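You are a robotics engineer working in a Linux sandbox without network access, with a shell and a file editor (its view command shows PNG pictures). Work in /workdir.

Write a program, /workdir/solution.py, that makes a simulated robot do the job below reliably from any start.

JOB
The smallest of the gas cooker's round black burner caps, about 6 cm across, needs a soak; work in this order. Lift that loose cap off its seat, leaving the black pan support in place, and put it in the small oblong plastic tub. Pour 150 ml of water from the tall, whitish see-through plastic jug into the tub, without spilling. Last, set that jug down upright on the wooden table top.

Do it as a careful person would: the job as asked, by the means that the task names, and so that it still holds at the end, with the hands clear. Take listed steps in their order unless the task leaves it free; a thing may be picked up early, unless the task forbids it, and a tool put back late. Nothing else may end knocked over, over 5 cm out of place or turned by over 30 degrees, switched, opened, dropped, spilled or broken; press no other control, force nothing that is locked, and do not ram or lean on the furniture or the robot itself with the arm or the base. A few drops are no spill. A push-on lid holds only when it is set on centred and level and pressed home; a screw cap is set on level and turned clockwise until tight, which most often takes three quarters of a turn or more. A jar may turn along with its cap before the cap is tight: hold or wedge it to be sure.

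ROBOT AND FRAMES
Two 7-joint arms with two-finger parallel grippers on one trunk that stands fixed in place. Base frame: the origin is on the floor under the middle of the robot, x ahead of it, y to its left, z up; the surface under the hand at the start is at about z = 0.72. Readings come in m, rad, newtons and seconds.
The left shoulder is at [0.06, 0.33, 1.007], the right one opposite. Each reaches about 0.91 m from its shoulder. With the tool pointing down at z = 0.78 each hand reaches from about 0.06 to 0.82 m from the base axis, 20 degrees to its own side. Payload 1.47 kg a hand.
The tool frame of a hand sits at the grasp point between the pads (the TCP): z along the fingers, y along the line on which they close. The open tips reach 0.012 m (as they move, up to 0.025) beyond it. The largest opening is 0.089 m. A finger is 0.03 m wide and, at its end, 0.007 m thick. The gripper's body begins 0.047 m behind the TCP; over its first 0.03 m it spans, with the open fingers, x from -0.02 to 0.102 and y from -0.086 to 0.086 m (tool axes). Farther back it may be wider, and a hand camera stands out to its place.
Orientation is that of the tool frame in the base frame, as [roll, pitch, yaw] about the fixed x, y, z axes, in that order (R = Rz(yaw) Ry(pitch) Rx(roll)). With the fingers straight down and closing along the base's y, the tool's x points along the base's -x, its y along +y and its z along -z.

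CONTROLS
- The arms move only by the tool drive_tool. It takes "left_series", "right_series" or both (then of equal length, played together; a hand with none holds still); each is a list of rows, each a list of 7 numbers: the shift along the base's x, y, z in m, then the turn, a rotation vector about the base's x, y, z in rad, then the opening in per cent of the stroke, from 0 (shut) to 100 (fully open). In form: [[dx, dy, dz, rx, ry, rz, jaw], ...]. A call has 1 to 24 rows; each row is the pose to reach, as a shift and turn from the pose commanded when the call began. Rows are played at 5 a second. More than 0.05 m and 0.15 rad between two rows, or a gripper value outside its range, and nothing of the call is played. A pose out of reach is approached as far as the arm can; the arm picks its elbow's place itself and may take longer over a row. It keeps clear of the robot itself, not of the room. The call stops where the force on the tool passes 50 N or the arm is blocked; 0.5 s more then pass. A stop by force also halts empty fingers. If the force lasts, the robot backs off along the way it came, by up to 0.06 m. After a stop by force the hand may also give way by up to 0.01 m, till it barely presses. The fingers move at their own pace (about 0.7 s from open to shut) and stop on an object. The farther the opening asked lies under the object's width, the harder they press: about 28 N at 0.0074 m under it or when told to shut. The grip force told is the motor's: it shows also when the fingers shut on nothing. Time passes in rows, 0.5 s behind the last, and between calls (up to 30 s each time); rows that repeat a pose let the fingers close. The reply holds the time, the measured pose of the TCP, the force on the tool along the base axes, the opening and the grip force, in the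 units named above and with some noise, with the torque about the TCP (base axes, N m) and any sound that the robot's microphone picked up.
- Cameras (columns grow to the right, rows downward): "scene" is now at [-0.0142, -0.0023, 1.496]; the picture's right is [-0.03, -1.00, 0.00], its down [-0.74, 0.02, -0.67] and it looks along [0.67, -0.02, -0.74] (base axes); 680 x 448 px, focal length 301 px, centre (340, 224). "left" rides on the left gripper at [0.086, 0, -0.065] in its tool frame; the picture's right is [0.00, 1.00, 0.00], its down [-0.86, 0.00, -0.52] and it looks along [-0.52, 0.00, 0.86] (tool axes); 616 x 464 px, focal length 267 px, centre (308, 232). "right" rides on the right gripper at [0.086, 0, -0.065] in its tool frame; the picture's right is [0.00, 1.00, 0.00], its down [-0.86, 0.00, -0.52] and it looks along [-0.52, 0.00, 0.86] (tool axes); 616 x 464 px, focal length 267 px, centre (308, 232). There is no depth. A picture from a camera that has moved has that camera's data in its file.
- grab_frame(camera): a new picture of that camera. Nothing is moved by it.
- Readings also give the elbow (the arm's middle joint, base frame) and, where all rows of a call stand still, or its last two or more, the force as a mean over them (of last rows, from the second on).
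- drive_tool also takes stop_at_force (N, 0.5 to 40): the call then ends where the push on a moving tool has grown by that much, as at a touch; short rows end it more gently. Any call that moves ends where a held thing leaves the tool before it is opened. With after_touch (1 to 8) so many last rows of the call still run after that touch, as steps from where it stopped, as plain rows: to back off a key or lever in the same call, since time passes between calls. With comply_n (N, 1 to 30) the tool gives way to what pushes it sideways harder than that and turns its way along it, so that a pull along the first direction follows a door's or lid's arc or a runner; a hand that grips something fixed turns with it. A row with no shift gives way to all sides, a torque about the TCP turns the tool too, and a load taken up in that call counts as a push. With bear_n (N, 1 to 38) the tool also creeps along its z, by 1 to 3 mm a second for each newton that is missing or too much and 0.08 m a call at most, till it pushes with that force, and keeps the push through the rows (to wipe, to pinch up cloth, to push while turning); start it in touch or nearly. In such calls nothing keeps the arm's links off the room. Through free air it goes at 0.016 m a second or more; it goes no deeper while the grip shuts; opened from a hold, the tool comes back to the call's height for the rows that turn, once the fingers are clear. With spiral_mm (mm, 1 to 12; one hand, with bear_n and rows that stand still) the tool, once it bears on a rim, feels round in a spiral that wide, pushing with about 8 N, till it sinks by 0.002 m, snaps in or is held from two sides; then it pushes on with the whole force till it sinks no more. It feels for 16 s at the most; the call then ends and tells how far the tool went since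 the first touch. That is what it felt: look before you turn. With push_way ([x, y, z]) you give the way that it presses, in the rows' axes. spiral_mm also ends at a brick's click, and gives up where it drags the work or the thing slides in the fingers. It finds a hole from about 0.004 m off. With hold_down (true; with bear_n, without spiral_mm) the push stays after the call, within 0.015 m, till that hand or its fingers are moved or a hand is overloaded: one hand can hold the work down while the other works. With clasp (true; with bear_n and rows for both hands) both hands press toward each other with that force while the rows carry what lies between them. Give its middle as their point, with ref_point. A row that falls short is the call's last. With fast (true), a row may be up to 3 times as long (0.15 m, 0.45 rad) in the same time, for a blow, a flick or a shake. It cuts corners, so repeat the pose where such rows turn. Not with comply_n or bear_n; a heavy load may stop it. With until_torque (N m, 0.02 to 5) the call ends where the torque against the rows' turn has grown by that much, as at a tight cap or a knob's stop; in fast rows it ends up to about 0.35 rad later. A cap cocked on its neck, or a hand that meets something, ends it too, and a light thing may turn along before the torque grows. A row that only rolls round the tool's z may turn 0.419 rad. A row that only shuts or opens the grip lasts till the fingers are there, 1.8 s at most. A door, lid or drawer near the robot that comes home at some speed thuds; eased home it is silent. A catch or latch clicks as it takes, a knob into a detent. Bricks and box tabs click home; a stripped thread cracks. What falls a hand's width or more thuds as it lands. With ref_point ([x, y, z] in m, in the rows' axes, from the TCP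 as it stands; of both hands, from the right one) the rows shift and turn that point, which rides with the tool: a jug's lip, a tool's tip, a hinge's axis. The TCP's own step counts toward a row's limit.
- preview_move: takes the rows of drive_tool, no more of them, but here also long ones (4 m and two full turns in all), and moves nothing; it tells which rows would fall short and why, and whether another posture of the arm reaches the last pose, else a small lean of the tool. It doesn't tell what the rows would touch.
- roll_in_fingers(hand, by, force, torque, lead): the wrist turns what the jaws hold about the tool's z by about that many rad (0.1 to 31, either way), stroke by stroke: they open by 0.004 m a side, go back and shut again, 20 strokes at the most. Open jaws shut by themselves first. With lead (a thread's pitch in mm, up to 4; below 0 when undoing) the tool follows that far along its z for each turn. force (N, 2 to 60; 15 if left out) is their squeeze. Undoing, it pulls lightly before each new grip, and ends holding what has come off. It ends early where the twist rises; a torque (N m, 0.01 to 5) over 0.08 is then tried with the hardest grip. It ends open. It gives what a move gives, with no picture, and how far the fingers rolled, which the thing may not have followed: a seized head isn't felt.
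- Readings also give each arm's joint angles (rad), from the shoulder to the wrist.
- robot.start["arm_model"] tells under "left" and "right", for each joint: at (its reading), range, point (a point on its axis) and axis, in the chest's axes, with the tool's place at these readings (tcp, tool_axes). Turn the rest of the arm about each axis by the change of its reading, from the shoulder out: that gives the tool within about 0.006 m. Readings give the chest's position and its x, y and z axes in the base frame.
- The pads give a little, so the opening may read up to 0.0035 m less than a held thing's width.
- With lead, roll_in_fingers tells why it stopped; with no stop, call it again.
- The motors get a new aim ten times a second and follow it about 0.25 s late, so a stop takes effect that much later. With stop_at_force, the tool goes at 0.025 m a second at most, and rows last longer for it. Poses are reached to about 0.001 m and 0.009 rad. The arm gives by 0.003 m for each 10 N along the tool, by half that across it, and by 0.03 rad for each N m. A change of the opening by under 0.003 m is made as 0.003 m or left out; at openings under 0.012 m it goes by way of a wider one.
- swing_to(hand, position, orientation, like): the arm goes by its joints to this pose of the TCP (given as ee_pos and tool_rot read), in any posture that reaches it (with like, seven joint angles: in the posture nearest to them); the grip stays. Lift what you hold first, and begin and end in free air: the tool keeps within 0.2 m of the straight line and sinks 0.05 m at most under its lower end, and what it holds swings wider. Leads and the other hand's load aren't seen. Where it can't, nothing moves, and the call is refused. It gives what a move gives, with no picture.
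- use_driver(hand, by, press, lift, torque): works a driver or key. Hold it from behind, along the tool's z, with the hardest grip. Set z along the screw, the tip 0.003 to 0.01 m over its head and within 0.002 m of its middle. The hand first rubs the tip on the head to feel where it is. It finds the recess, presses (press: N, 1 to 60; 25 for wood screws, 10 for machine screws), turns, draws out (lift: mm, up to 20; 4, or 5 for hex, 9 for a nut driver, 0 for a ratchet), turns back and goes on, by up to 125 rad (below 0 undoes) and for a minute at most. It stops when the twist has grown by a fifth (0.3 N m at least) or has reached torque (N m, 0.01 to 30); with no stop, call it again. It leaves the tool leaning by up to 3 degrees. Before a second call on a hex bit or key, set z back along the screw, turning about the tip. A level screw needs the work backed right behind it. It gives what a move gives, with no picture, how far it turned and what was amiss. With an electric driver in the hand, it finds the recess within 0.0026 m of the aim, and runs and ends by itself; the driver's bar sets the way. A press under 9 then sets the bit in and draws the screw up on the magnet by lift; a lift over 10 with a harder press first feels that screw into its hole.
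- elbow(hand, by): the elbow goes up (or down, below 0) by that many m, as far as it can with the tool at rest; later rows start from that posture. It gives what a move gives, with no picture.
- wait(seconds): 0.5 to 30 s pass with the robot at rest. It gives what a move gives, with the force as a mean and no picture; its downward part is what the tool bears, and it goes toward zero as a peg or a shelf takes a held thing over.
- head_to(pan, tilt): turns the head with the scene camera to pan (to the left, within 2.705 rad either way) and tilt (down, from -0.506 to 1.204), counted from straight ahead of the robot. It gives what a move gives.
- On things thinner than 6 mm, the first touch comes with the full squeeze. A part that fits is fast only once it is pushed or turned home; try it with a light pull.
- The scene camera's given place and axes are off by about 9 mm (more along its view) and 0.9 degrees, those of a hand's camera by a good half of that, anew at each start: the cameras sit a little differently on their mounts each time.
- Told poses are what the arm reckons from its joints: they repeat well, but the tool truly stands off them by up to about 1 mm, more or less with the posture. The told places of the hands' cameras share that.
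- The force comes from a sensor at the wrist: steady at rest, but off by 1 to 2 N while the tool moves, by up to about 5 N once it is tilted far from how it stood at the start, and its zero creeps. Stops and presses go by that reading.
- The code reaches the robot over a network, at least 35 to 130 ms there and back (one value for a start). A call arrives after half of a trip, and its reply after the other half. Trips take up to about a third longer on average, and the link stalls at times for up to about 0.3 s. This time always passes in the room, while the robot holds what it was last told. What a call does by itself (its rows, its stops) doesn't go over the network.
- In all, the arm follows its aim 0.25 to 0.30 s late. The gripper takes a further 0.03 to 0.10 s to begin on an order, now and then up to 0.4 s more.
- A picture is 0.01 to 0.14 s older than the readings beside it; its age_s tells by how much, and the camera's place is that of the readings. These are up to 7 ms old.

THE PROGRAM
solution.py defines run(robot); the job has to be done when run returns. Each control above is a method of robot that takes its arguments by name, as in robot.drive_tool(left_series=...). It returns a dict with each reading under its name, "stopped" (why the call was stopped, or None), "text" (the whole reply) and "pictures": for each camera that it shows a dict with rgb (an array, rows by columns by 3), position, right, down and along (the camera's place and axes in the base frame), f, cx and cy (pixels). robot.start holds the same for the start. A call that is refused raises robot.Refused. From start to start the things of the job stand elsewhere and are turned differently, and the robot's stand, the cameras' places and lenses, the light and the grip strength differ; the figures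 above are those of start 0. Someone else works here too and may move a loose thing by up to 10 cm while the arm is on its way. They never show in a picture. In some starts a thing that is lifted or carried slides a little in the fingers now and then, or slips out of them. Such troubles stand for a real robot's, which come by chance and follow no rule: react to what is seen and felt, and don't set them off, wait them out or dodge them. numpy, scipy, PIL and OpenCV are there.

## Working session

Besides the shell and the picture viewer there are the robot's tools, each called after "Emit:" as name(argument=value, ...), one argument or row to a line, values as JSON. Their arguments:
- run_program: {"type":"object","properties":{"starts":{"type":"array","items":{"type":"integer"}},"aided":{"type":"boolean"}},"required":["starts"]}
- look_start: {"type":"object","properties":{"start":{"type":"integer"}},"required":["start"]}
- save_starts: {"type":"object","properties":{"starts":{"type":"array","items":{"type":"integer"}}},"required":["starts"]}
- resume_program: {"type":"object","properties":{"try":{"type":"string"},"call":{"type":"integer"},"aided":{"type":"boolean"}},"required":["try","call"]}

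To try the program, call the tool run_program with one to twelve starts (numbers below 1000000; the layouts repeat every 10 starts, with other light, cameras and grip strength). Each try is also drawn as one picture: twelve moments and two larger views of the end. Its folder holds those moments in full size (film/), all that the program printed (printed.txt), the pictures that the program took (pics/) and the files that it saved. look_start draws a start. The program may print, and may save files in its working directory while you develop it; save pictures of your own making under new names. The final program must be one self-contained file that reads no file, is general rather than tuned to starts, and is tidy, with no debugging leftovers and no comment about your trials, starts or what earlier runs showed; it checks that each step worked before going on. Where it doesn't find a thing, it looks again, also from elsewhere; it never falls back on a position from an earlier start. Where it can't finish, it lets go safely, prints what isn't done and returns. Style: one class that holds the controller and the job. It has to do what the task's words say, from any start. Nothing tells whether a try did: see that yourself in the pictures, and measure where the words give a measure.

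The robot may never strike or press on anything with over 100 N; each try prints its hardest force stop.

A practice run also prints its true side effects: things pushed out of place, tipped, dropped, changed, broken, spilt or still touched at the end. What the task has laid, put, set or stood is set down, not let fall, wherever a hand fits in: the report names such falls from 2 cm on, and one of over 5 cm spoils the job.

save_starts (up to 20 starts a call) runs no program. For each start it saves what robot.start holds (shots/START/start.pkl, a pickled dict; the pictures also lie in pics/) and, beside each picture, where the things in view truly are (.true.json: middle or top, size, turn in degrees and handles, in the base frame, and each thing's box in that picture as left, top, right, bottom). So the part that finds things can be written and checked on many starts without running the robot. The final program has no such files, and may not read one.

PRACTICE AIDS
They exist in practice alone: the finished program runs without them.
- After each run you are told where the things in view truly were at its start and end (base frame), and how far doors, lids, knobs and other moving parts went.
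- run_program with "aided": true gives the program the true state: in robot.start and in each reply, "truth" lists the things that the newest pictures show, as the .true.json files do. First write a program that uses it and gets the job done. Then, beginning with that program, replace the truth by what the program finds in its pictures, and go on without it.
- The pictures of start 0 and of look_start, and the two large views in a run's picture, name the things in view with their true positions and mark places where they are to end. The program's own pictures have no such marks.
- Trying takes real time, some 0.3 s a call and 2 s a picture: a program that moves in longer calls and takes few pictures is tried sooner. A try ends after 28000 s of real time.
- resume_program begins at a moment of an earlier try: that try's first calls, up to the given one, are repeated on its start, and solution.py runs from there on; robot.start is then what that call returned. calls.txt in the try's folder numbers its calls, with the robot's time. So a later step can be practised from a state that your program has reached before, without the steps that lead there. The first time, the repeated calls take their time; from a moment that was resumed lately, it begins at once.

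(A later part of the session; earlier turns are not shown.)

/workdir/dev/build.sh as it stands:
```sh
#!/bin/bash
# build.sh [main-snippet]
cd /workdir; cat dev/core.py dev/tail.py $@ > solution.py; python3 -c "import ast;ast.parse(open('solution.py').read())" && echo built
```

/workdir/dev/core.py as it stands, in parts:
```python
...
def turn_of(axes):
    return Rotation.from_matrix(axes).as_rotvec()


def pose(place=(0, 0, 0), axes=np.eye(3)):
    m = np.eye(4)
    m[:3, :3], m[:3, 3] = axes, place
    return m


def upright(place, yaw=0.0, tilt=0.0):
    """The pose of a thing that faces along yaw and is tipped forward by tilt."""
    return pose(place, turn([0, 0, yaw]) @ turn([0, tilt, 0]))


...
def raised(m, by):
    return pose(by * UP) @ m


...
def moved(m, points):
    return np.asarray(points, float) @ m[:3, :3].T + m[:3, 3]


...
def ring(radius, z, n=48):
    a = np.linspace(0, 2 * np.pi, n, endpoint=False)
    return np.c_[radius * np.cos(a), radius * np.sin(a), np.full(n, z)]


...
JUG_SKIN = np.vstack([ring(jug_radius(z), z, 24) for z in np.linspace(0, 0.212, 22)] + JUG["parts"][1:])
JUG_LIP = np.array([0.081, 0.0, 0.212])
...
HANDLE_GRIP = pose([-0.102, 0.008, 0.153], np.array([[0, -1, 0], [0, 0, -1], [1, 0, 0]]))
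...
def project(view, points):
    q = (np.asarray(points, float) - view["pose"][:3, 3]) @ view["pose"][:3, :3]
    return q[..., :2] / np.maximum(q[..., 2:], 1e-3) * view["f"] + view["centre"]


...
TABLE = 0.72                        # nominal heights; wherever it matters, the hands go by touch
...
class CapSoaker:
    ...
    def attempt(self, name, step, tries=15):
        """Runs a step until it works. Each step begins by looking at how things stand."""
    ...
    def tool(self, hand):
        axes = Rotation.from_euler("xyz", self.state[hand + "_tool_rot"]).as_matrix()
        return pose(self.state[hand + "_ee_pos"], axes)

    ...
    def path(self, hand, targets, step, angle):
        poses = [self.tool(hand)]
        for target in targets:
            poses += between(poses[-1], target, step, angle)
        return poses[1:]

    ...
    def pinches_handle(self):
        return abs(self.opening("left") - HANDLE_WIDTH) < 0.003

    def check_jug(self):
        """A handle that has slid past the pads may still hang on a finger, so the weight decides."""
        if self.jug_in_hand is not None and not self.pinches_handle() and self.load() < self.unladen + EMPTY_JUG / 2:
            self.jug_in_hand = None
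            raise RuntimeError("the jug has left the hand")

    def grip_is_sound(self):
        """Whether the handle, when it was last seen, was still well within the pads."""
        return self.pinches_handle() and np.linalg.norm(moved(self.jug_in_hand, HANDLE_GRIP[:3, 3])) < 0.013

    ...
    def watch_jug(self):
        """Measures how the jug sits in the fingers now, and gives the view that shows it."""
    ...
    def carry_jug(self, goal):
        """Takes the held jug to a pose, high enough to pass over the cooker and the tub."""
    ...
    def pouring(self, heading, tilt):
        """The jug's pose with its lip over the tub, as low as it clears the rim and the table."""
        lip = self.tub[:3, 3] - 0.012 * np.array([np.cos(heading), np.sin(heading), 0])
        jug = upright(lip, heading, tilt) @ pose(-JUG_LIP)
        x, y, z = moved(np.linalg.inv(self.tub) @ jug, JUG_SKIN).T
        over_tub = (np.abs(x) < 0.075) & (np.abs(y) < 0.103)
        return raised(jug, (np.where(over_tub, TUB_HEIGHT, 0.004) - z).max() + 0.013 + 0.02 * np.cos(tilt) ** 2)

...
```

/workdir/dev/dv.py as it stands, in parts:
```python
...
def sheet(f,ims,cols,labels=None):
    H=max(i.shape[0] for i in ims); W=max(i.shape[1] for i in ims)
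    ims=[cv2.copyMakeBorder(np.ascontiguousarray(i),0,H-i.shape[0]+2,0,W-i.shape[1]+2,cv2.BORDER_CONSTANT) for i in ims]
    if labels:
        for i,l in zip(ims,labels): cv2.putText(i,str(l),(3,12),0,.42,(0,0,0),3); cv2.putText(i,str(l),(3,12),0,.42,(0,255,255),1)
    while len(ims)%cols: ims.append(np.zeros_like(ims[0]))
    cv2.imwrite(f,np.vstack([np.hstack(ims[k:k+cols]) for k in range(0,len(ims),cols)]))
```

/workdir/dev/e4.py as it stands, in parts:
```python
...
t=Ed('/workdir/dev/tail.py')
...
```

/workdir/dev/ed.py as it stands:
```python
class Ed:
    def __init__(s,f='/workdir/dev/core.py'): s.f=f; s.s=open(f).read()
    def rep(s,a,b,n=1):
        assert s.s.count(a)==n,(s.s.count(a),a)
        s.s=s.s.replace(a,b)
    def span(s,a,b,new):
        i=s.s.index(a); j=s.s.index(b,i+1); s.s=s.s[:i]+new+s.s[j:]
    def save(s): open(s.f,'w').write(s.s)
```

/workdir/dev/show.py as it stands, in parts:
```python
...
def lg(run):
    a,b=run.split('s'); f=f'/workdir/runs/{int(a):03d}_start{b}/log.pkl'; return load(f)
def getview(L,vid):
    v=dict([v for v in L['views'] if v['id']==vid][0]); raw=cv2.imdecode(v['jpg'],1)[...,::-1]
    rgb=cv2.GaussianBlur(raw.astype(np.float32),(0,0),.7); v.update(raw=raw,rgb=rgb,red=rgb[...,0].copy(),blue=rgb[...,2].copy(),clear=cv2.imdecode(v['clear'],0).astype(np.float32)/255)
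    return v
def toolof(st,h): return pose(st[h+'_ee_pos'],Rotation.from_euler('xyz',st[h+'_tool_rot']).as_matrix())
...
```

View /workdir/dev/m.png

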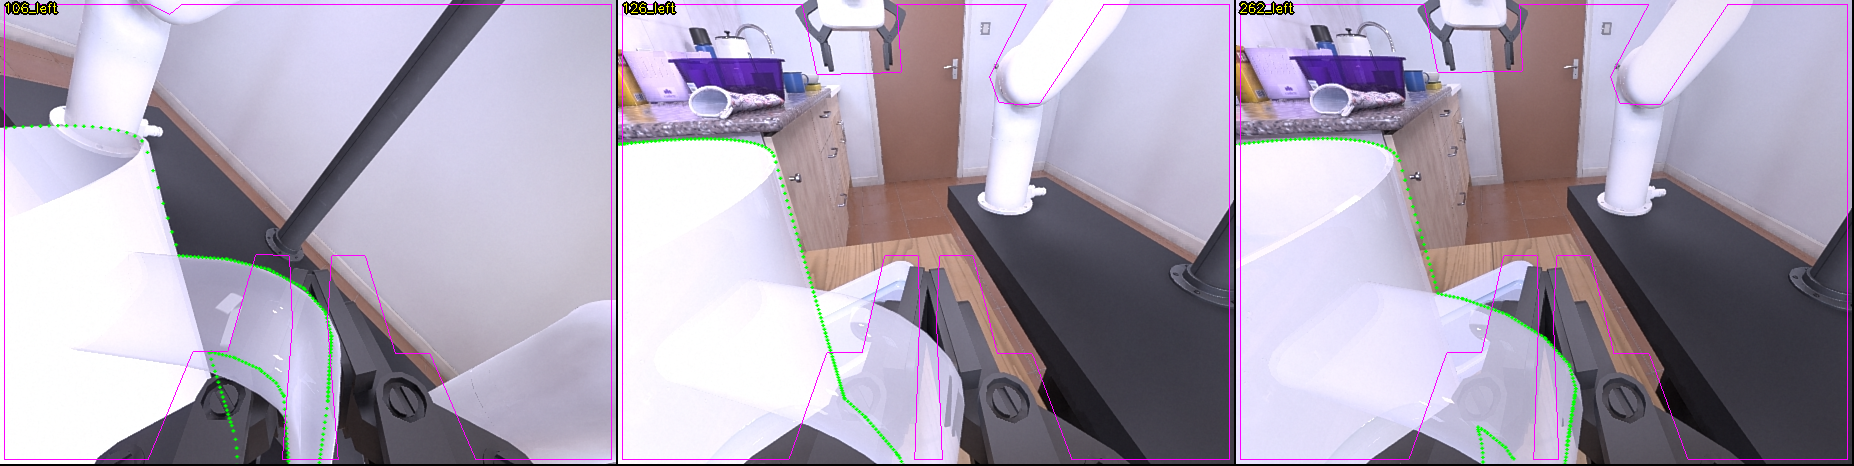

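```bash
cd /workdir; ls dev/*.py dev/*.sh | tr '\n' ' '; grep -l "_SNAP" dev/*; cat dev/snap.py 2>/dev/null; python3 - <<'E'
import sys; sys.path.insert(0,'dev')
from show import *
L=lg('27s138')
for vid in ('90_left','126_left','262_left'):
    V=getview(L,vid); t=V['truth']['plastic jug']; tool=toolof(V['state'],'left')
    if vid=='90_left': continue
    jug=upright(t['centre'],np.radians(t['yaw']))@pose([0.014,0,-0.106])
    ih=np.linalg.inv(tool)@jug
    print(vid,(moved(ih,HANDLE_GRIP[:3,3])*1000).round(1),np.degrees(turn_of((HANDLE_GRIP@ih)[:3,:3])).round(1))
    bel=tool@V['jug_in_hand']; print(' handle in the believed exit frame',(moved(np.linalg.inv(bel@HANDLE_GRIP)@jug,HANDLE_GRIP[:3,3])*1000).round(1))
print([(n,name) for n,name,_ in L['snaps'] if 100<n<128])
E
sed -n 100,128p runs/027_start138/calls.txt | tr '\n' ';'
```

```text
dev/build.sh dev/bun.py dev/calls.py dev/core.py dev/core_v0.py dev/core_v009.py dev/core_v015.py dev/core_v016.py dev/core_v017.py dev/core_v018.py dev/core_v019.py dev/crop.py dev/dv.py dev/e1.py dev/e2.py dev/e3.py dev/e4.py dev/e5.py dev/e6.py dev/e7.py dev/e8.py dev/ed.py dev/enh.py dev/ev.sh dev/feas.py dev/feas2.py dev/final_v019.py dev/inhand.py dev/jh.py dev/jugfit.py dev/kin.py dev/lib.py dev/m_cap.py dev/m_read.py dev/models.py dev/mont.py dev/plot1.py dev/plt.py dev/rect.py dev/rel.py dev/s.py dev/sfm.py dev/show.py dev/snap.py dev/summ.py dev/t_cal.py dev/t_cal2.py dev/t_cap.py dev/t_edge.py dev/t_fing.py dev/t_fing2.py dev/t_fing3.py dev/t_flow.py dev/t_flow2.py dev/t_grips.py dev/t_hang.py dev/t_intub.py dev/t_jug.py dev/t_lev.py dev/t_lev2.py dev/t_line.py dev/t_line2.py dev/t_off.py dev/t_off2.py dev/t_r.py dev/t_raw.py dev/t_ref.py dev/t_ref2.py dev/t_ref3.py dev/t_ref3p.py dev/t_room.py dev/t_sat.py dev/t_sight.py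 dev/t_sight2.py dev/t_sight3.py dev/t_sight4.py dev/t_slide.py dev/t_sup.py dev/t_sup2.py dev/t_tub.py dev/t_tub_data.py dev/t_tubp.py dev/t_upright.py dev/t_vol.py dev/t_w.py dev/t_wl.py dev/t_x.py dev/tail.py dev/vis.py dev/wat.py dev/x_drop.py dev/x_drop2.py dev/x_moved.py dev/s.py
dev/snap.py
dev/tail.py
# snap.py run call > dev/s.py : state of the controller at that call
from show import *; import base64, zlib
L=lg(sys.argv[1]); n=int(sys.argv[2])
if 'snaps' in L: d=pickle.loads([s for s in L['snaps'] if s[0]<=n][-1][2])
else:
    v=[v for v in L['views'] if int(v['id'].split('_')[0])<=n][-1]
    d=dict(mount=L['mount'],tub=v['tub'],jug_in_hand=v['jug_in_hand'],jaw=dict(left=0.,right=100.))
d['room_map']=L['room']; d['table_red']=L.get('table_red'); d.update(eval(sys.argv[3]) if len(sys.argv)>3 else {})
print('\n_SNAP = %r'%base64.b64encode(zlib.compress(pickle.dumps(d))).decode())
126_left [ -7.7   3.  -33.5] [ -0.7   1.3 -14.3]
 handle in the believed exit frame [-5.7  5.6 -8.7]
262_left [ -8.9   2.6 -33.7] [ -0.7   0.8 -14.8]
 handle in the believed exit frame [-6.9  5.2 -9. ]
[(101, 'tip_to'), (103, 'read_water'), (103, 'tip_to'), (105, 'watch_jug'), (117, 'finish'), (117, 'stand_jug'), (119, 'carry_jug'), (122, 'find_tub'), (124, 'lower_jug'), (124, 'watch_jug'), (126, 'finish'), (126, 'stand_jug')]
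100 122.6 s grab_frame;101 122.7 s grab_frame;102 125.6 s drive_tool;103 127.2 s wait;104 129.8 s drive_tool;105 131.9 s wait;106 131.9 s grab_frame;107 133.0 s grab_frame;108 133.1 s grab_frame;109 133.3 s grab_frame;110 133.4 s grab_frame;111 133.6 s grab_frame;112 133.7 s grab_frame;113 133.9 s grab_frame;114 134.0 s grab_frame;115 134.2 s grab_frame;116 134.3 s grab_frame;117 134.5 s grab_frame;118 137.0 s drive_tool;119 137.0 s preview_move;120 139.6 s drive_tool;121 142.0 s drive_tool;122 144.1 s wait;123 144.1 s grab_frame;124 144.2 s grab_frame;125 146.3 s wait;126 146.3 s grab_frame;127 149.3 s wait;128 149.3 s preview_move;grep: dev/all0: Is a directory
```

```bash
cd /workdir; python3 - <<'E'
import sys; sys.path.insert(0,'dev')
from ed import Ed
e=Ed()
e.rep('''        """Whether the handle, when it was last seen, was still well within the pads."""
        return self.pinches_handle() and np.linalg.norm(moved(self.jug_in_hand, HANDLE_GRIP[:3, 3])) < 0.013
''','''        """Whether the handle is seen to be still well within the pads."""
        seen = self.watch_jug() is not None
        return seen and self.pinches_handle() and np.linalg.norm(moved(self.jug_in_hand, HANDLE_GRIP[:3, 3])) < 0.01
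''')
e.rep('''            self.watch_jug()
            if self.grip_is_sound():
''','''            if self.grip_is_sound():
''')
e.rep('''        """Measures how the jug sits in the fingers now, and gives the view that shows it."""''',
      '''        """Measures how the jug sits in the fingers now. Gives the view that shows it, or None."""''')
e.rep('''            raise RuntimeError("the hand camera does not show how the jug is held")
''','''            return None
''')
e.rep('''        self.watch_jug()
        if not self.grip_is_sound():
''','''        if not self.grip_is_sound():
''')
e.rep('''        view = self.watch_jug()
        for count in range(2, 13):
''','''        view = self.watch_jug()
        if view is None:
            return guess
        for count in range(2, 13):
''')
e.rep('''        self.carry_jug(raised(goal, 0.014))
''','''        self.carry_jug(raised(goal, 0.022))
''')
e.save()
E
python3 dev/snap.py 27s138 117 > dev/s.py; cat >> dev/s.py <<'E'
def _main(me):
    me.attempt("standing", me.finish, tries=3)
E
dev/build.sh dev/s.py
```

```text
built
```

Emit:
resume_program(
  try="027_start138",
  call=117,
  aided=true,
)

```text
start 138: the program ran to its end; ended at 172 s after 25 calls; force stops 0; side effects: none; picture: runs/028_start138/film.png
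truly, at the start (base frame, m): small burner cap middle [0.701, -0.062, 0.83], turned 180.0 degrees; clear plastic tub middle [0.378, -0.048, 0.741], turned 116.0 degrees; plastic jug middle [0.62, 0.077, 0.937], turned -4.0 degrees; back left ring knob middle [0.567, 0.135, 0.767], turned to 0.0 degrees (shut 0.0, open 160.0); front left ring knob middle [0.567, 0.245, 0.767], turned to 0.0 degrees (shut 0.0, open 160.0); back right ring knob middle [0.567, 0.0, 0.767], turned to 0.0 degrees (shut 0.0, open 160.0); large burner cap middle [0.708, 0.201, 0.83], turned 180.0 degrees; front right ring knob middle [0.567, -0.11, 0.767], turned to 0.0 degrees (shut 0.0, open 160.0)
truly, at the end (base frame, m): clear plastic tub middle [0.378, -0.048, 0.741], turned 116.0 degrees; plastic jug middle [0.434, 0.143, 0.826], turned -23.0 degrees; milk jug middle [0.565, 0.685, 0.77], turned -80.0 degrees; bowl of boiled managu middle [0.655, 0.5, 0.76], turned 180.0 degrees; oven mitt middle [0.655, -0.627, 0.954]; front left ring knob middle [0.567, 0.245, 0.767], turned to 0.0 degrees (shut 0.0, open 160.0); front right ring knob middle [0.567, -0.11, 0.767], turned to 0.0 degrees (shut 0.0, open 160.0); right table drawer middle [0.434, 0.53, 0.616], slid to -0.0 (shut 0.0, open 0.32)
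truly, parts that move: back left ring knob turns from 0 (shut) to 160 (open) degrees: 0 at the start, 0 to 0 on the way, 0 at the end; front left ring knob turns from 0 (shut) to 160 (open) degrees: 0 at the start, 0 to 0 on the way, 0 at the end; back right ring knob turns from 0 (shut) to 160 (open) degrees: 0 at the start, 0 to 0 on the way, 0 at the end; front right ring knob turns from 0 (shut) to 160 (open) degrees: 0 at the start, 0 to 0 on the way, 0 at the end; right table drawer slides from 0 (shut) to 320 (open) mm: -0 at the start, -0 to -0 on the way, -0 at the end
[ 164.0] END set-down weight 328.7 volume 178.5
[ 171.8] END real 54 s cpu 2 mem 116
```

```bash
cd /workdir; cp dev/core.py dev/core_v020.py; diff dev/core_v019.py dev/core.py; grep -E "watch_jug|touch|lower_jug|fit jug|finish" runs/028_start138/dev.txt | grep -v "share 0.[0-3]" | cut -c1-170 | head -20
```

```text
1062,1063c1062,1064
<         """Whether the handle, when it was last seen, was still well within the pads."""
<         return self.pinches_handle() and np.linalg.norm(moved(self.jug_in_hand, HANDLE_GRIP[:3, 3])) < 0.013
---
>         """Whether the handle is seen to be still well within the pads."""
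>         seen = self.watch_jug() is not None
>         return seen and self.pinches_handle() and np.linalg.norm(moved(self.jug_in_hand, HANDLE_GRIP[:3, 3])) < 0.01
1083d1083
<             self.watch_jug()
1115c1115
<         """Measures how the jug sits in the fingers now, and gives the view that shows it."""
---
>         """Measures how the jug sits in the fingers now. Gives the view that shows it, or None."""
1125c1125
<             raise RuntimeError("the hand camera does not show how the jug is held")
---
>             return None
1184c1184
<         self.carry_jug(raised(goal, 0.014))
---
>         self.carry_jug(raised(goal, 0.022))
1223d1222
<         self.watch_jug()
1231a1231,1232
>         if view is None:
>             return guess
[ 134.5] > finish call 0
[ 144.1] > lower_jug call 7 (0.4450 0.1350 0.7200 y-20.0 t-0.0)
[ 144.1] > watch_jug call 7
[ 146.4]    fit jug ['9_left'] (0.4418 0.1331 0.7878 y-23.8 t0.7) share 0.50
[ 146.4]    fit jug ['9_left'] (0.4415 0.1370 0.7888 y-24.4 t1.0) share 0.46
[ 146.4] < watch_jug  in hand [ -5.4  -2.1 -28.2] rpy [ -0.5   1.7 -12.4] open 0.0120
[ 157.7] touch 15 drive_tool stopped in row 3 (left hand): the  [-0.8, -2.9, -1.2] [-0.6, 0.3, 0.0]
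[ 167.0] < lower_jug  
[ 171.8]    fit jug ['23_left'] (0.4519 0.1318 0.7226 y-21.5 t-0.3) share 0.86
[ 171.8] < finish  
```

View /workdir/runs/028_start138/film.png

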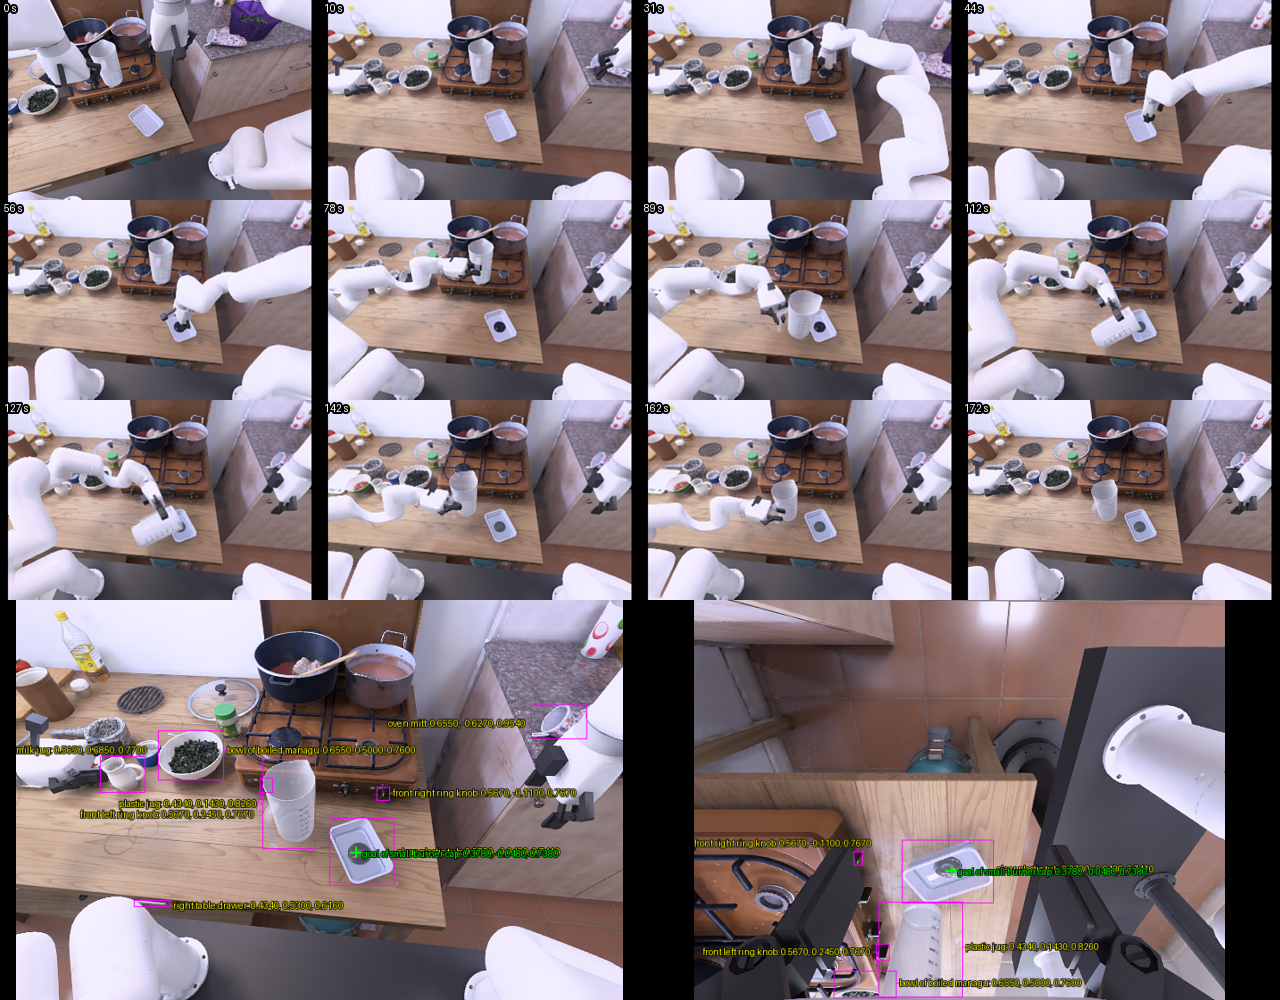

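```bash
cd /workdir; python3 dev/snap.py 27s138 126 > dev/s.py; cat >> dev/s.py <<'E'
def _main(me):
    me.attempt("standing", me.finish, tries=3)
E
dev/build.sh dev/s.py; grep -E "face_tub|carry_jug|PREVIEW" runs/027_start1005/dev.txt | head -14 | cut -c1-330
```

```text
built
[  81.9] > face_tub call 67
[  81.9] PREVIEW 68 left hand would fall short: row 1, 2, 3, 4 (row 1: joint 1 at its end (1 is at the shoulder); short by 0.135 m and 0.122 rad; another posture of the arm reaches the last pose)
[  81.9] PREVIEW 69 left hand would fall short: row 1, 2, 3, 4 (row 1: joint 5, 7 at its end (1 is at the shoulder); short by 0.073 m and 0.035 rad; another posture of the arm reaches the last pose)
[  81.9] PREVIEW 70 every row is in reach
[  81.9] > carry_jug call 70 (0.1523 -0.1342 0.8019 y-0.0 t8.0)
[  89.1] ! carry_jug RuntimeError('the left hand fell short of its aim') L[ 3.06 -1.11 -1.53  2.97  0.   -1.32 -1.  ] R[-0.31 -0.62  0.16  2.4   0.1   1.35  1.37]
[  89.1] ! face_tub RuntimeError('the left hand fell short of its aim') L[ 3.06 -1.11 -1.53  2.97  0.   -1.32 -1.  ] R[-0.31 -0.62  0.16  2.4   0.1   1.35  1.37]
[  89.1] > face_tub call 76
[  89.1] PREVIEW 77 left hand would fall short: row 1, 2, 3, 4 (row 1: joint 1 at its end (1 is at the shoulder); short by 0.092 m and 0.367 rad; another posture of the arm reaches the last pose)
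[  89.1] PREVIEW 78 left hand would fall short: row 1, 2, 3, 4 (row 1: joint 1 at its end (1 is at the shoulder); short by 0.065 m and 0.175 rad; another posture of the arm reaches the last pose)
[  89.1] PREVIEW 79 left hand would fall short: row 1, 2, 3, 4 (row 1: joint 1 at its end (1 is at the shoulder); short by 0.041 m and 0.017 rad; another posture of the arm reaches the last pose)
[  89.1] PREVIEW 80 every row is in reach
[  89.1] > carry_jug call 80 (0.1596 -0.0926 0.8019 y-20.0 t8.0)
[  91.7] < carry_jug  L[ 2.59 -1.35 -1.97  3.09 -0.69 -0.66 -1.07] R[-0.31 -0.62  0.16  2.4   0.1   1.35  1.37]
```

Emit:
resume_program(
  try="027_start138",
  call=126,
  aided=true,
)

```text
start 138: the program ran to its end; ended at 171 s after 20 calls; force stops 0; side effects: none; picture: runs/029_start138/film.png
truly, at the start (base frame, m): small burner cap middle [0.701, -0.062, 0.83], turned 180.0 degrees; clear plastic tub middle [0.378, -0.048, 0.741], turned 116.0 degrees; plastic jug middle [0.62, 0.077, 0.937], turned -4.0 degrees; back left ring knob middle [0.567, 0.135, 0.767], turned to 0.0 degrees (shut 0.0, open 160.0); front left ring knob middle [0.567, 0.245, 0.767], turned to 0.0 degrees (shut 0.0, open 160.0); back right ring knob middle [0.567, 0.0, 0.767], turned to 0.0 degrees (shut 0.0, open 160.0); large burner cap middle [0.708, 0.201, 0.83], turned 180.0 degrees; front right ring knob middle [0.567, -0.11, 0.767], turned to 0.0 degrees (shut 0.0, open 160.0)
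truly, at the end (base frame, m): clear plastic tub middle [0.378, -0.048, 0.741], turned 116.0 degrees; plastic jug middle [0.436, 0.145, 0.826], turned -20.0 degrees; milk jug middle [0.565, 0.685, 0.77], turned -80.0 degrees; bowl of boiled managu middle [0.655, 0.5, 0.76], turned 180.0 degrees; oven mitt middle [0.655, -0.627, 0.954]; front left ring knob middle [0.567, 0.245, 0.767], turned to 0.0 degrees (shut 0.0, open 160.0); front right ring knob middle [0.567, -0.11, 0.767], turned to 0.0 degrees (shut 0.0, open 160.0); right table drawer middle [0.434, 0.53, 0.616], slid to -0.0 (shut 0.0, open 0.32)
truly, parts that move: back left ring knob turns from 0 (shut) to 160 (open) degrees: 0 at the start, 0 to 0 on the way, 0 at the end; front left ring knob turns from 0 (shut) to 160 (open) degrees: 0 at the start, 0 to 0 on the way, 0 at the end; back right ring knob turns from 0 (shut) to 160 (open) degrees: 0 at the start, 0 to 0 on the way, 0 at the end; front right ring knob turns from 0 (shut) to 160 (open) degrees: 0 at the start, 0 to 0 on the way, 0 at the end; right table drawer slides from 0 (shut) to 320 (open) mm: -0 at the start, -0 to -0 on the way, -0 at the end
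[ 163.5] END set-down weight 333.8 volume 178.5
[ 171.3] END real 29 s cpu 1 mem 116
```

```bash
cd /workdir; grep -E "watch_jug|touch|lower_jug|finish" runs/029_start138/dev.txt | cut -c1-170; grep "fit jug" runs/029_start138/dev.txt | awk '{print $5,$NF}' | sort -k1,1 -k2,2nr | awk '!s[$1]++'; for r in 027_start1005 027_start125 027_start135 027_start145 022_start85 021_start75; do echo $r; awk '/> face_tub/{f=1} /> stand_jug/{f=0} f' runs/$r/dev.txt | grep -E "carry_jug|< tip_to" | sed -E 's/ R\[.*//' | cut -c1-130 | head -7; done
```

```text
[ 146.3] > finish call 0
[ 147.5] > lower_jug call 4 (0.4450 0.1350 0.7200 y-20.0 t-0.0)
[ 147.5] > watch_jug call 4
[ 147.5] < watch_jug  in hand [ -2.7  -1.3 -24. ] rpy [ -1.1   1.5 -11. ] open 0.0180
[ 157.0] touch 10 drive_tool stopped in row 4 (left hand): the  [-0.9, -2.5, -0.6] [-0.9, 0.3, 0.1]
[ 166.5] < lower_jug  
[ 171.3] < finish  
['18_left'] 0.84
['5_left'] 0.58
027_start1005
[  81.9] > carry_jug call 70 (0.1523 -0.1342 0.8019 y-0.0 t8.0)
[  89.1] ! carry_jug RuntimeError('the left hand fell short of its aim') L[ 3.06 -1.11 -1.53  2.97  0.   -1.32 -1.  ]
[  89.1] > carry_jug call 80 (0.1596 -0.0926 0.8019 y-20.0 t8.0)
[  91.7] < carry_jug  L[ 2.59 -1.35 -1.97  3.09 -0.69 -0.66 -1.07]
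[  94.4] < tip_to  L[ 2.51 -1.48 -1.95  3.1  -0.55 -0.57 -0.79]
[  99.1] < tip_to  L[ 2.38 -1.63 -1.92  2.96 -0.35 -0.29 -0.44]
[ 103.4] < tip_to  L[ 2.39 -1.63 -1.85  2.89 -0.24 -0.22 -0.3 ]
027_start125
[  81.3] > carry_jug call 70 (0.2738 -0.0109 0.8019 y-90.0 t8.0)
[  88.7] < carry_jug  L[ 2.61 -1.34 -1.78  1.79  0.08  1.91 -1.75]
[  91.1] < tip_to  L[ 2.67 -1.2  -1.9   1.76  0.17  1.92 -1.41]
[  95.7] < tip_to  L[ 2.91 -1.13 -2.05  1.64  0.26  1.89 -0.95]
[  99.9] < tip_to  L[ 2.98 -1.18 -2.05  1.56  0.25  1.88 -0.74]
[ 106.7] < tip_to  L[ 2.64 -1.27 -1.84  1.78  0.12  1.91 -1.32]
[ 111.3] < tip_to  L[ 2.92 -1.19 -2.01  1.6   0.22  1.88 -0.83]
027_start135
[  78.5] > carry_jug call 70 (0.2745 -0.0093 0.8019 y-90.0 t8.0)
[  86.2] < carry_jug  L[ 2.62 -1.36 -1.78  1.76  0.07  1.93 -1.72]
[  88.5] < tip_to  L[ 2.68 -1.22 -1.89  1.74  0.16  1.94 -1.38]
[  93.1] < tip_to  L[ 2.96 -1.15 -2.07  1.58  0.26  1.92 -0.9 ]
[  97.5] < tip_to  L[ 3.04 -1.2  -2.06  1.49  0.26  1.92 -0.67]
[ 105.0] < tip_to  L[ 2.67 -1.26 -1.84  1.74  0.12  1.94 -1.32]
[ 109.7] < tip_to  L[ 2.98 -1.2  -2.04  1.55  0.23  1.91 -0.78]
027_start145
[ 110.2] > carry_jug call 90 (0.2730 -0.0117 0.8019 y-90.0 t8.0)
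[ 118.1] < carry_jug  L[ 2.62 -1.36 -1.78  1.76  0.08  1.92 -1.72]
[ 120.7] < tip_to  L[ 2.68 -1.23 -1.89  1.75  0.17  1.94 -1.38]
[ 125.5] < tip_to  L[ 2.92 -1.16 -2.05  1.61  0.26  1.9  -0.92]
[ 129.8] < tip_to  L[ 2.99 -1.2  -2.05  1.55  0.27  1.89 -0.71]
[ 137.0] < tip_to  L[ 2.66 -1.27 -1.85  1.76  0.13  1.92 -1.31]
[ 141.7] < tip_to  L[ 2.94 -1.2  -2.03  1.59  0.24  1.89 -0.82]
022_start85
[  81.3] > carry_jug call 69 (0.2732 -0.0135 0.8019 y-90.0 t8.0)
[  88.8] < carry_jug  L[ 2.63 -1.37 -1.78  1.76  0.08  1.93 -1.71]
[  91.3] < tip_to  L[ 2.71 -1.21 -1.88  1.71  0.14  1.95 -1.38]
[  96.0] < tip_to  L[ 2.98 -1.16 -2.05  1.55  0.22  1.94 -0.91]
[ 100.6] < tip_to  L[ 3.06 -1.2  -2.05  1.47  0.23  1.95 -0.69]
[ 107.6] < tip_to  L[ 2.7  -1.28 -1.83  1.71  0.1   1.95 -1.3 ]
[ 112.8] < tip_to  L[ 3.   -1.2  -2.03  1.51  0.2   1.94 -0.79]
021_start75
```

```bash
cd /workdir; python3 dev/snap.py 27s138 126 > dev/s.py; cat >> dev/s.py <<'E'
def _main(me):
    me.watch_jug = lambda: me.check_jug()
    me.attempt("standing", me.finish, tries=3)
E
dev/build.sh dev/s.py; cat > dev/t_plate.py <<'E'
from show import *
L=lg('27s1005')
ids=[v['id'] for v in L['views']]; print(ids)
ims=[];labs=[]
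for vid in [i for i in ids if i.endswith('right')][2:3]+[i for i in ids if i.endswith('scene')][3:4]+[i for i in ids if i.endswith('scene')][-2:-1]:
    V=getview(L,vid); im=np.ascontiguousarray(V['raw'][...,::-1])
    for z,c in ((0.74,(0,255,0)),(0.68,(0,0,255))):
        pts=np.vstack([ring(0.063,z)+[0.06,-0.33,0],ring(0.063,z)+[0.06,0.33,0]]+[np.linspace([x,-0.5,z],[x,0.5,z],80) for x in (0.15,)])
        for q in project(V,pts):
            if abs(q).max()<5000: cv2.circle(im,tuple(int(x*8) for x in q),8,c,-1,cv2.LINE_AA,3)
    ims.append(im); labs.append(vid)
sheet('dev/m.png',ims,3,labs)
for n,name,k,r,_ in L['calls']:
    if 80<n<125 and name in('drive_tool','wait'): print(n,name,round(r['clock'],1),r['left_contact_force'],r['left_torque'])
E
python3 dev/t_plate.py
```

```text
built
['0_left', '0_right', '5_left', '9_right', '10_scene', '11_left', '12_right', '14_scene', '15_scene', '16_scene', '17_right', '18_scene', '19_scene', '20_scene', '23_right', '25_right', '33_scene', '37_scene', '38_right', '48_scene', '49_right', '50_scene', '51_scene', '53_left', '55_left', '57_left', '64_left', '65_left', '66_scene', '67_right', '74_left', '75_scene', '76_right', '82_left', '83_scene', '84_right', '87_left', '88_left', '90_left', '91_scene', '92_right', '97_left', '98_left', '100_left', '101_scene', '102_right', '107_left', '108_left', '110_left', '111_scene', '112_right', '116_left', '117_left', '122_scene', '123_right', '124_left', '136_left']
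81 drive_tool 91.7 [0.6, -0.6, -4.6] [0.32, 0.39, -0.11]
85 drive_tool 94.4 [0.5, -1.0, -4.7] [0.24, 0.15, -0.15]
86 wait 96.5 [0.4, -0.9, -4.5] [0.24, 0.11, -0.1]
89 drive_tool 99.1 [0.5, -1.1, -4.4] [0.12, -0.21, -0.12]
93 drive_tool 103.4 [0.1, -0.2, -4.0] [0.07, -0.23, -0.02]
94 wait 106.7 [0.4, -0.5, -3.0] [0.13, -0.22, -0.07]
95 drive_tool 109.5 [0.1, -0.5, -4.0] [0.08, 0.14, -0.05]
96 wait 111.6 [0.2, -0.6, -4.0] [0.09, 0.13, -0.06]
99 drive_tool 114.1 [0.1, -1.0, -3.4] [0.08, -0.17, -0.07]
103 drive_tool 117.4 [0.3, -0.3, -3.6] [0.02, -0.19, -0.05]
104 wait 118.6 [0.1, -0.4, -3.5] [0.02, -0.18, -0.01]
105 drive_tool 121.2 [0.7, -0.8, -3.3] [0.15, 0.1, -0.15]
106 wait 123.3 [0.4, -1.2, -3.5] [0.14, 0.1, -0.11]
109 drive_tool 126.1 [0.0, -1.1, -3.5] [0.04, -0.16, -0.05]
113 drive_tool 129.4 [0.2, -1.0, -3.3] [0.04, -0.2, -0.07]
114 drive_tool 132.2 [0.1, -0.8, -3.2] [0.12, 0.06, -0.05]
115 wait 134.3 [0.2, -0.9, -3.5] [0.13, 0.11, -0.06]
118 drive_tool 137.1 [0.4, -0.8, -3.2] [0.23, 0.3, -0.1]
120 drive_tool 140.0 [0.5, -0.8, -3.3] [0.23, 0.33, -0.07]
121 drive_tool 142.6 [0.2, -0.7, -3.0] [0.28, 0.34, -0.05]
```

Emit:
resume_program(
  try="027_start138",
  call=126,
  aided=true,
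)

```text
start 138: the program ran to its end; ended at 170 s after 19 calls; force stops 0; side effects: none; picture: runs/030_start138/film.png
truly, at the start (base frame, m): small burner cap middle [0.701, -0.062, 0.83], turned 180.0 degrees; clear plastic tub middle [0.378, -0.048, 0.741], turned 116.0 degrees; plastic jug middle [0.62, 0.077, 0.937], turned -4.0 degrees; back left ring knob middle [0.567, 0.135, 0.767], turned to 0.0 degrees (shut 0.0, open 160.0); front left ring knob middle [0.567, 0.245, 0.767], turned to 0.0 degrees (shut 0.0, open 160.0); back right ring knob middle [0.567, 0.0, 0.767], turned to 0.0 degrees (shut 0.0, open 160.0); large burner cap middle [0.708, 0.201, 0.83], turned 180.0 degrees; front right ring knob middle [0.567, -0.11, 0.767], turned to 0.0 degrees (shut 0.0, open 160.0)
truly, at the end (base frame, m): clear plastic tub middle [0.378, -0.048, 0.741], turned 116.0 degrees; plastic jug middle [0.434, 0.141, 0.826], turned -24.0 degrees; milk jug middle [0.565, 0.685, 0.77], turned -80.0 degrees; bowl of boiled managu middle [0.655, 0.5, 0.76], turned 180.0 degrees; oven mitt middle [0.655, -0.627, 0.954]; front left ring knob middle [0.567, 0.245, 0.767], turned to 0.0 degrees (shut 0.0, open 160.0); front right ring knob middle [0.567, -0.11, 0.767], turned to 0.0 degrees (shut 0.0, open 160.0); right table drawer middle [0.434, 0.53, 0.616], slid to -0.0 (shut 0.0, open 0.32)
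truly, parts that move: back left ring knob turns from 0 (shut) to 160 (open) degrees: 0 at the start, 0 to 0 on the way, 0 at the end; front left ring knob turns from 0 (shut) to 160 (open) degrees: 0 at the start, 0 to 0 on the way, 0 at the end; back right ring knob turns from 0 (shut) to 160 (open) degrees: 0 at the start, 0 to 0 on the way, 0 at the end; front right ring knob turns from 0 (shut) to 160 (open) degrees: 0 at the start, 0 to 0 on the way, 0 at the end; right table drawer slides from 0 (shut) to 320 (open) mm: -0 at the start, -0 to -0 on the way, -0 at the end
[ 162.4] END set-down weight 337.4 volume 178.5
[ 170.0] END real 36 s cpu 1 mem 116
```

View /workdir/dev/m.png

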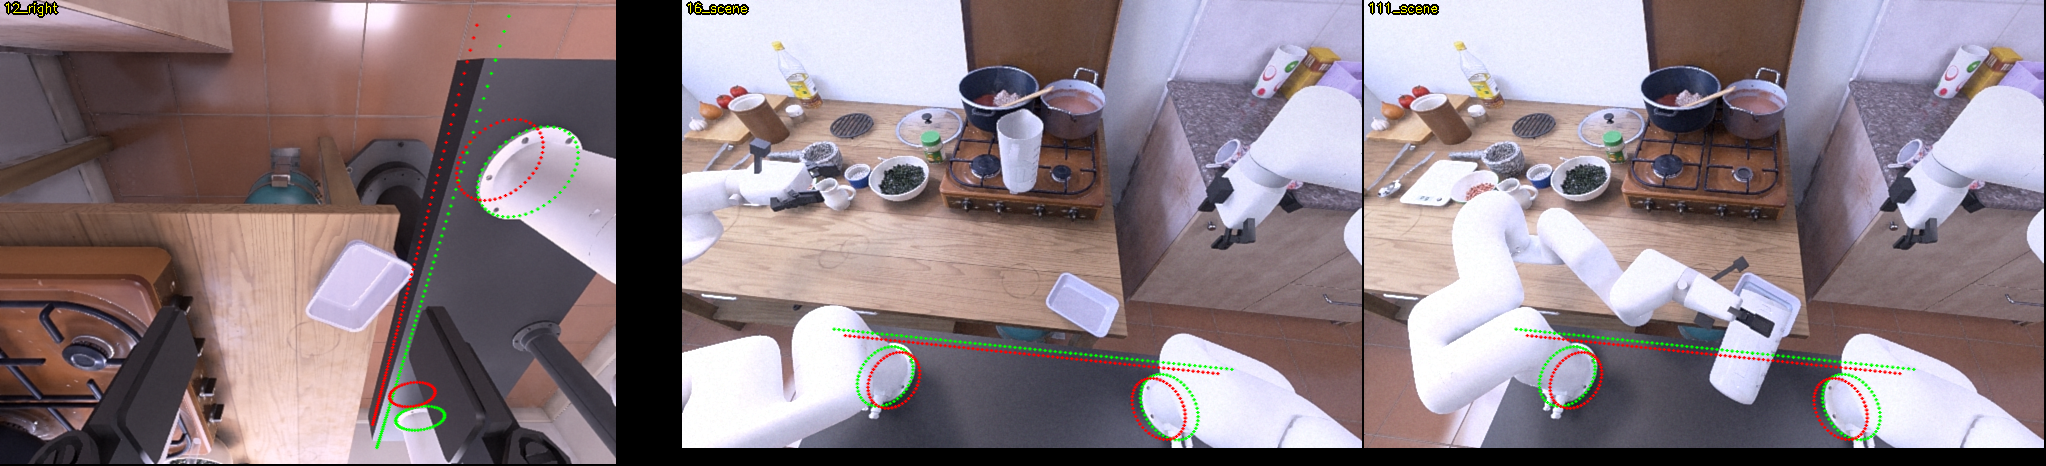

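```bash
cd /workdir; cat > dev/t_clear.py <<'E'
import sys; sys.path.insert(0,'dev')
from core import *
class Me(CapSoaker):
    def __init__(s): pass
me=Me()
for name,(x,y,yaw) in {'L5':(0.273,-0.133,-26),'L1':(0.285,0.04,-142),'L8':(0.378,-0.048,116)}.items():
    me.tub=upright([x,y,TABLE],np.radians(yaw+90))
    for h in (0,-20,-50,-90):
        row=[]
        for t in (8,35,50,60,70,80):
            j=me.pouring(np.radians(h),np.radians(t)); p=moved(j,JUG_SKIN); o=p[p[:,0]<0.165]
            row.append('%s/%3.0f'%('%4.0f'%((o[:,2].min()-0.74)*1000) if len(o) else '   -',(moved(j,JUG_LIP)[2]-TABLE)*1000))
        print(name,'%4d'%h,' '.join(row))
E
python3 dev/t_clear.py; for f in runs/02[357]_start*1/dev.txt; do echo $f $(grep -A12 "> face_tub" $f | grep "> carry_jug" | head -1 | cut -c20-); done
```

```text
L5    0   60/281   10/188    5/140    2/103    2/ 68   27/ 56
L5  -20   60/281   10/188    5/140    2/103   -1/ 65   27/ 56
L5  -50   60/281   11/188    5/140    2/103    2/ 68   27/ 56
L5  -90    -/281    -/188    -/140    -/103    -/ 65    -/ 56
L1    0   62/281   10/188    5/140    2/103    4/ 70   27/ 56
L1  -20   62/281   10/188    5/140    2/103   -1/ 65   27/ 56
L1  -50   64/281   14/188    5/140    2/103   -1/ 65   27/ 56
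L1  -90    -/281    -/188    -/140    -/103    -/ 65    -/ 56
L8    0  129/281   56/188   35/140    8/103   -1/ 65   27/ 56
L8  -20    -/281   48/188   35/140   15/103    9/ 68   29/ 56
L8  -50    -/281    -/188    -/140    -/103    -/ 67    -/ 56
L8  -90    -/281    -/188    -/140    -/103    -/ 68    -/ 56
runs/023_start91/dev.txt g call 68 (0.2634 0.1599 0.8019 y-80.0 t8.0)
runs/025_start121/dev.txt g call 74 (0.2918 0.2095 0.8019 y-70.0 t8.0)
runs/027_start131/dev.txt g call 68 (0.2629 0.1596 0.8019 y-80.0 t8.0)
```

```bash
cd /workdir; grep -n "def pouring" -A70 dev/core.py; cat dev/t_clear.py; cat dev/build.sh
```

```text
1196:    def pouring(self, heading, tilt):
1197-        """The jug's pose with its lip over the tub, as low as it clears the rim and the table."""
1198-        lip = self.tub[:3, 3] - 0.012 * np.array([np.cos(heading), np.sin(heading), 0])
1199-        jug = upright(lip, heading, tilt) @ pose(-JUG_LIP)
1200-        x, y, z = moved(np.linalg.inv(self.tub) @ jug, JUG_SKIN).T
1201-        over_tub = (np.abs(x) < 0.075) & (np.abs(y) < 0.103)
1202-        return raised(jug, (np.where(over_tub, TUB_HEIGHT, 0.004) - z).max() + 0.013 + 0.02 * np.cos(tilt) ** 2)
1203-
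1204-    def tip_to(self, tilt, angle=0.09):
1205-        """Tips the jug over the tub, keeping its heading and its lip's place."""
1206-        now, heading = tilt_of(self.held_jug()), yaw_of(self.held_jug())
1207-        tilts = np.linspace(now, tilt, int(abs(tilt - now) / angle) + 2)[1:]
1208-        self.move("left", *(self.holding(self.pouring(heading, t)) for t in tilts), angle=0.14)
1209-        self.check_jug()
1210-
1211-    def face_tub(self):
1212-        """Brings the jug to the tub, nearly upright, from a side where it has room to lie down."""
1213-        headings = self.headings(lambda h: self.pouring(h, 0.7))
1214-        rooms = {h: self.room(moved(self.pouring(h, 1.3), JUG["parts"][0])) for h in headings}
1215-        for heading in sorted(headings, key=lambda h: rooms[h] < min(0.05, max(rooms[h] for h in headings[:4]))):
1216-            way = [self.pouring(heading, tilt) for tilt in (CARRY_TILT, 0.8, 1.45)]
1217-            if self.reaches("left", *map(self.holding, [at_height(way[0], PRONG_TOP + 0.02)] + way)):
1218-                self.carry_jug(way[0])
1219-                return
1220-        raise RuntimeError("the arm cannot tip the jug over the tub")
1221-
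1222-    def check_aim(self):
1223-        if not self.grip_is_sound():
1224-            raise RuntimeError("the handle has slid in the fingers")
1225-        if not self.find_tub():
1226-            raise RuntimeError("the tub was moved")
1227-
1228-    def see_water(self, guess):
1229-        """The water in the held jug by its line, sought near a guess. If the line does not show, the guess."""
1230-        view = self.watch_jug()
1231-        if view is None:
1232-            return guess
1233-        for count in range(2, 13):
1234-            view["rgb"] += (self.look("left")["rgb"] - view["rgb"]) / count
1235-            seen = water_in_view(view, self.held_jug(), guess - 90, guess + 90)
1236-            if seen is not None:
1237-                return seen
1238-        return guess
1239-
1240-    def read_water(self):
1241-        """Measures what is left in the jug, setting out from what the flow law and the weight tell."""
1242-        self.tip_to(READ_TILT)
1243-        load = self.load()
1244-        weighed = self.expected if self.tare is None else load - self.tare
1245-        now = self.see_water(0.9 * self.expected + 0.1 * weighed)
1246-        if self.tipped:
1247-            self.poured += self.volume - now
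1248-            self.crest_error += brim_tilt(self.expected) - brim_tilt(now)
1249-        self.volume, self.expected, self.tare = now, now, load - now
1250-
1251-    def pour(self):
1252-        """Pours most of the amount, measures what went, and tops up until it is right."""
1253-        self.take_jug()
1254-        self.right_jug()
1255-        self.find_tub()
1256-        self.face_tub()
1257-        self.check_aim()
1258-        self.tare = None
1259-        for _ in range(6):
1260-            self.read_water()
1261-            missing = WANTED - self.poured
1262-            if missing < 4:
1263-                return
1264-            self.dispense(missing - 20 if missing > 50 else missing)
1265-        raise RuntimeError("the water does not run as it should")
1266-
import sys; sys.path.insert(0,'dev')
from core import *
class Me(CapSoaker):
    def __init__(s): pass
me=Me()
for name,(x,y,yaw) in {'L5':(0.273,-0.133,-26),'L1':(0.285,0.04,-142),'L8':(0.378,-0.048,116)}.items():
    me.tub=upright([x,y,TABLE],np.radians(yaw+90))
    for h in (0,-20,-50,-90):
        row=[]
        for t in (8,35,50,60,70,80):
            j=me.pouring(np.radians(h),np.radians(t)); p=moved(j,JUG_SKIN); o=p[p[:,0]<0.165]
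            row.append('%s/%3.0f'%('%4.0f'%((o[:,2].min()-0.74)*1000) if len(o) else '   -',(moved(j,JUG_LIP)[2]-TABLE)*1000))
        print(name,'%4d'%h,' '.join(row))
#!/bin/bash
# build.sh [main-snippet]
cd /workdir; cat dev/core.py dev/tail.py $@ > solution.py; python3 -c "import ast;ast.parse(open('solution.py').read())" && echo built
```

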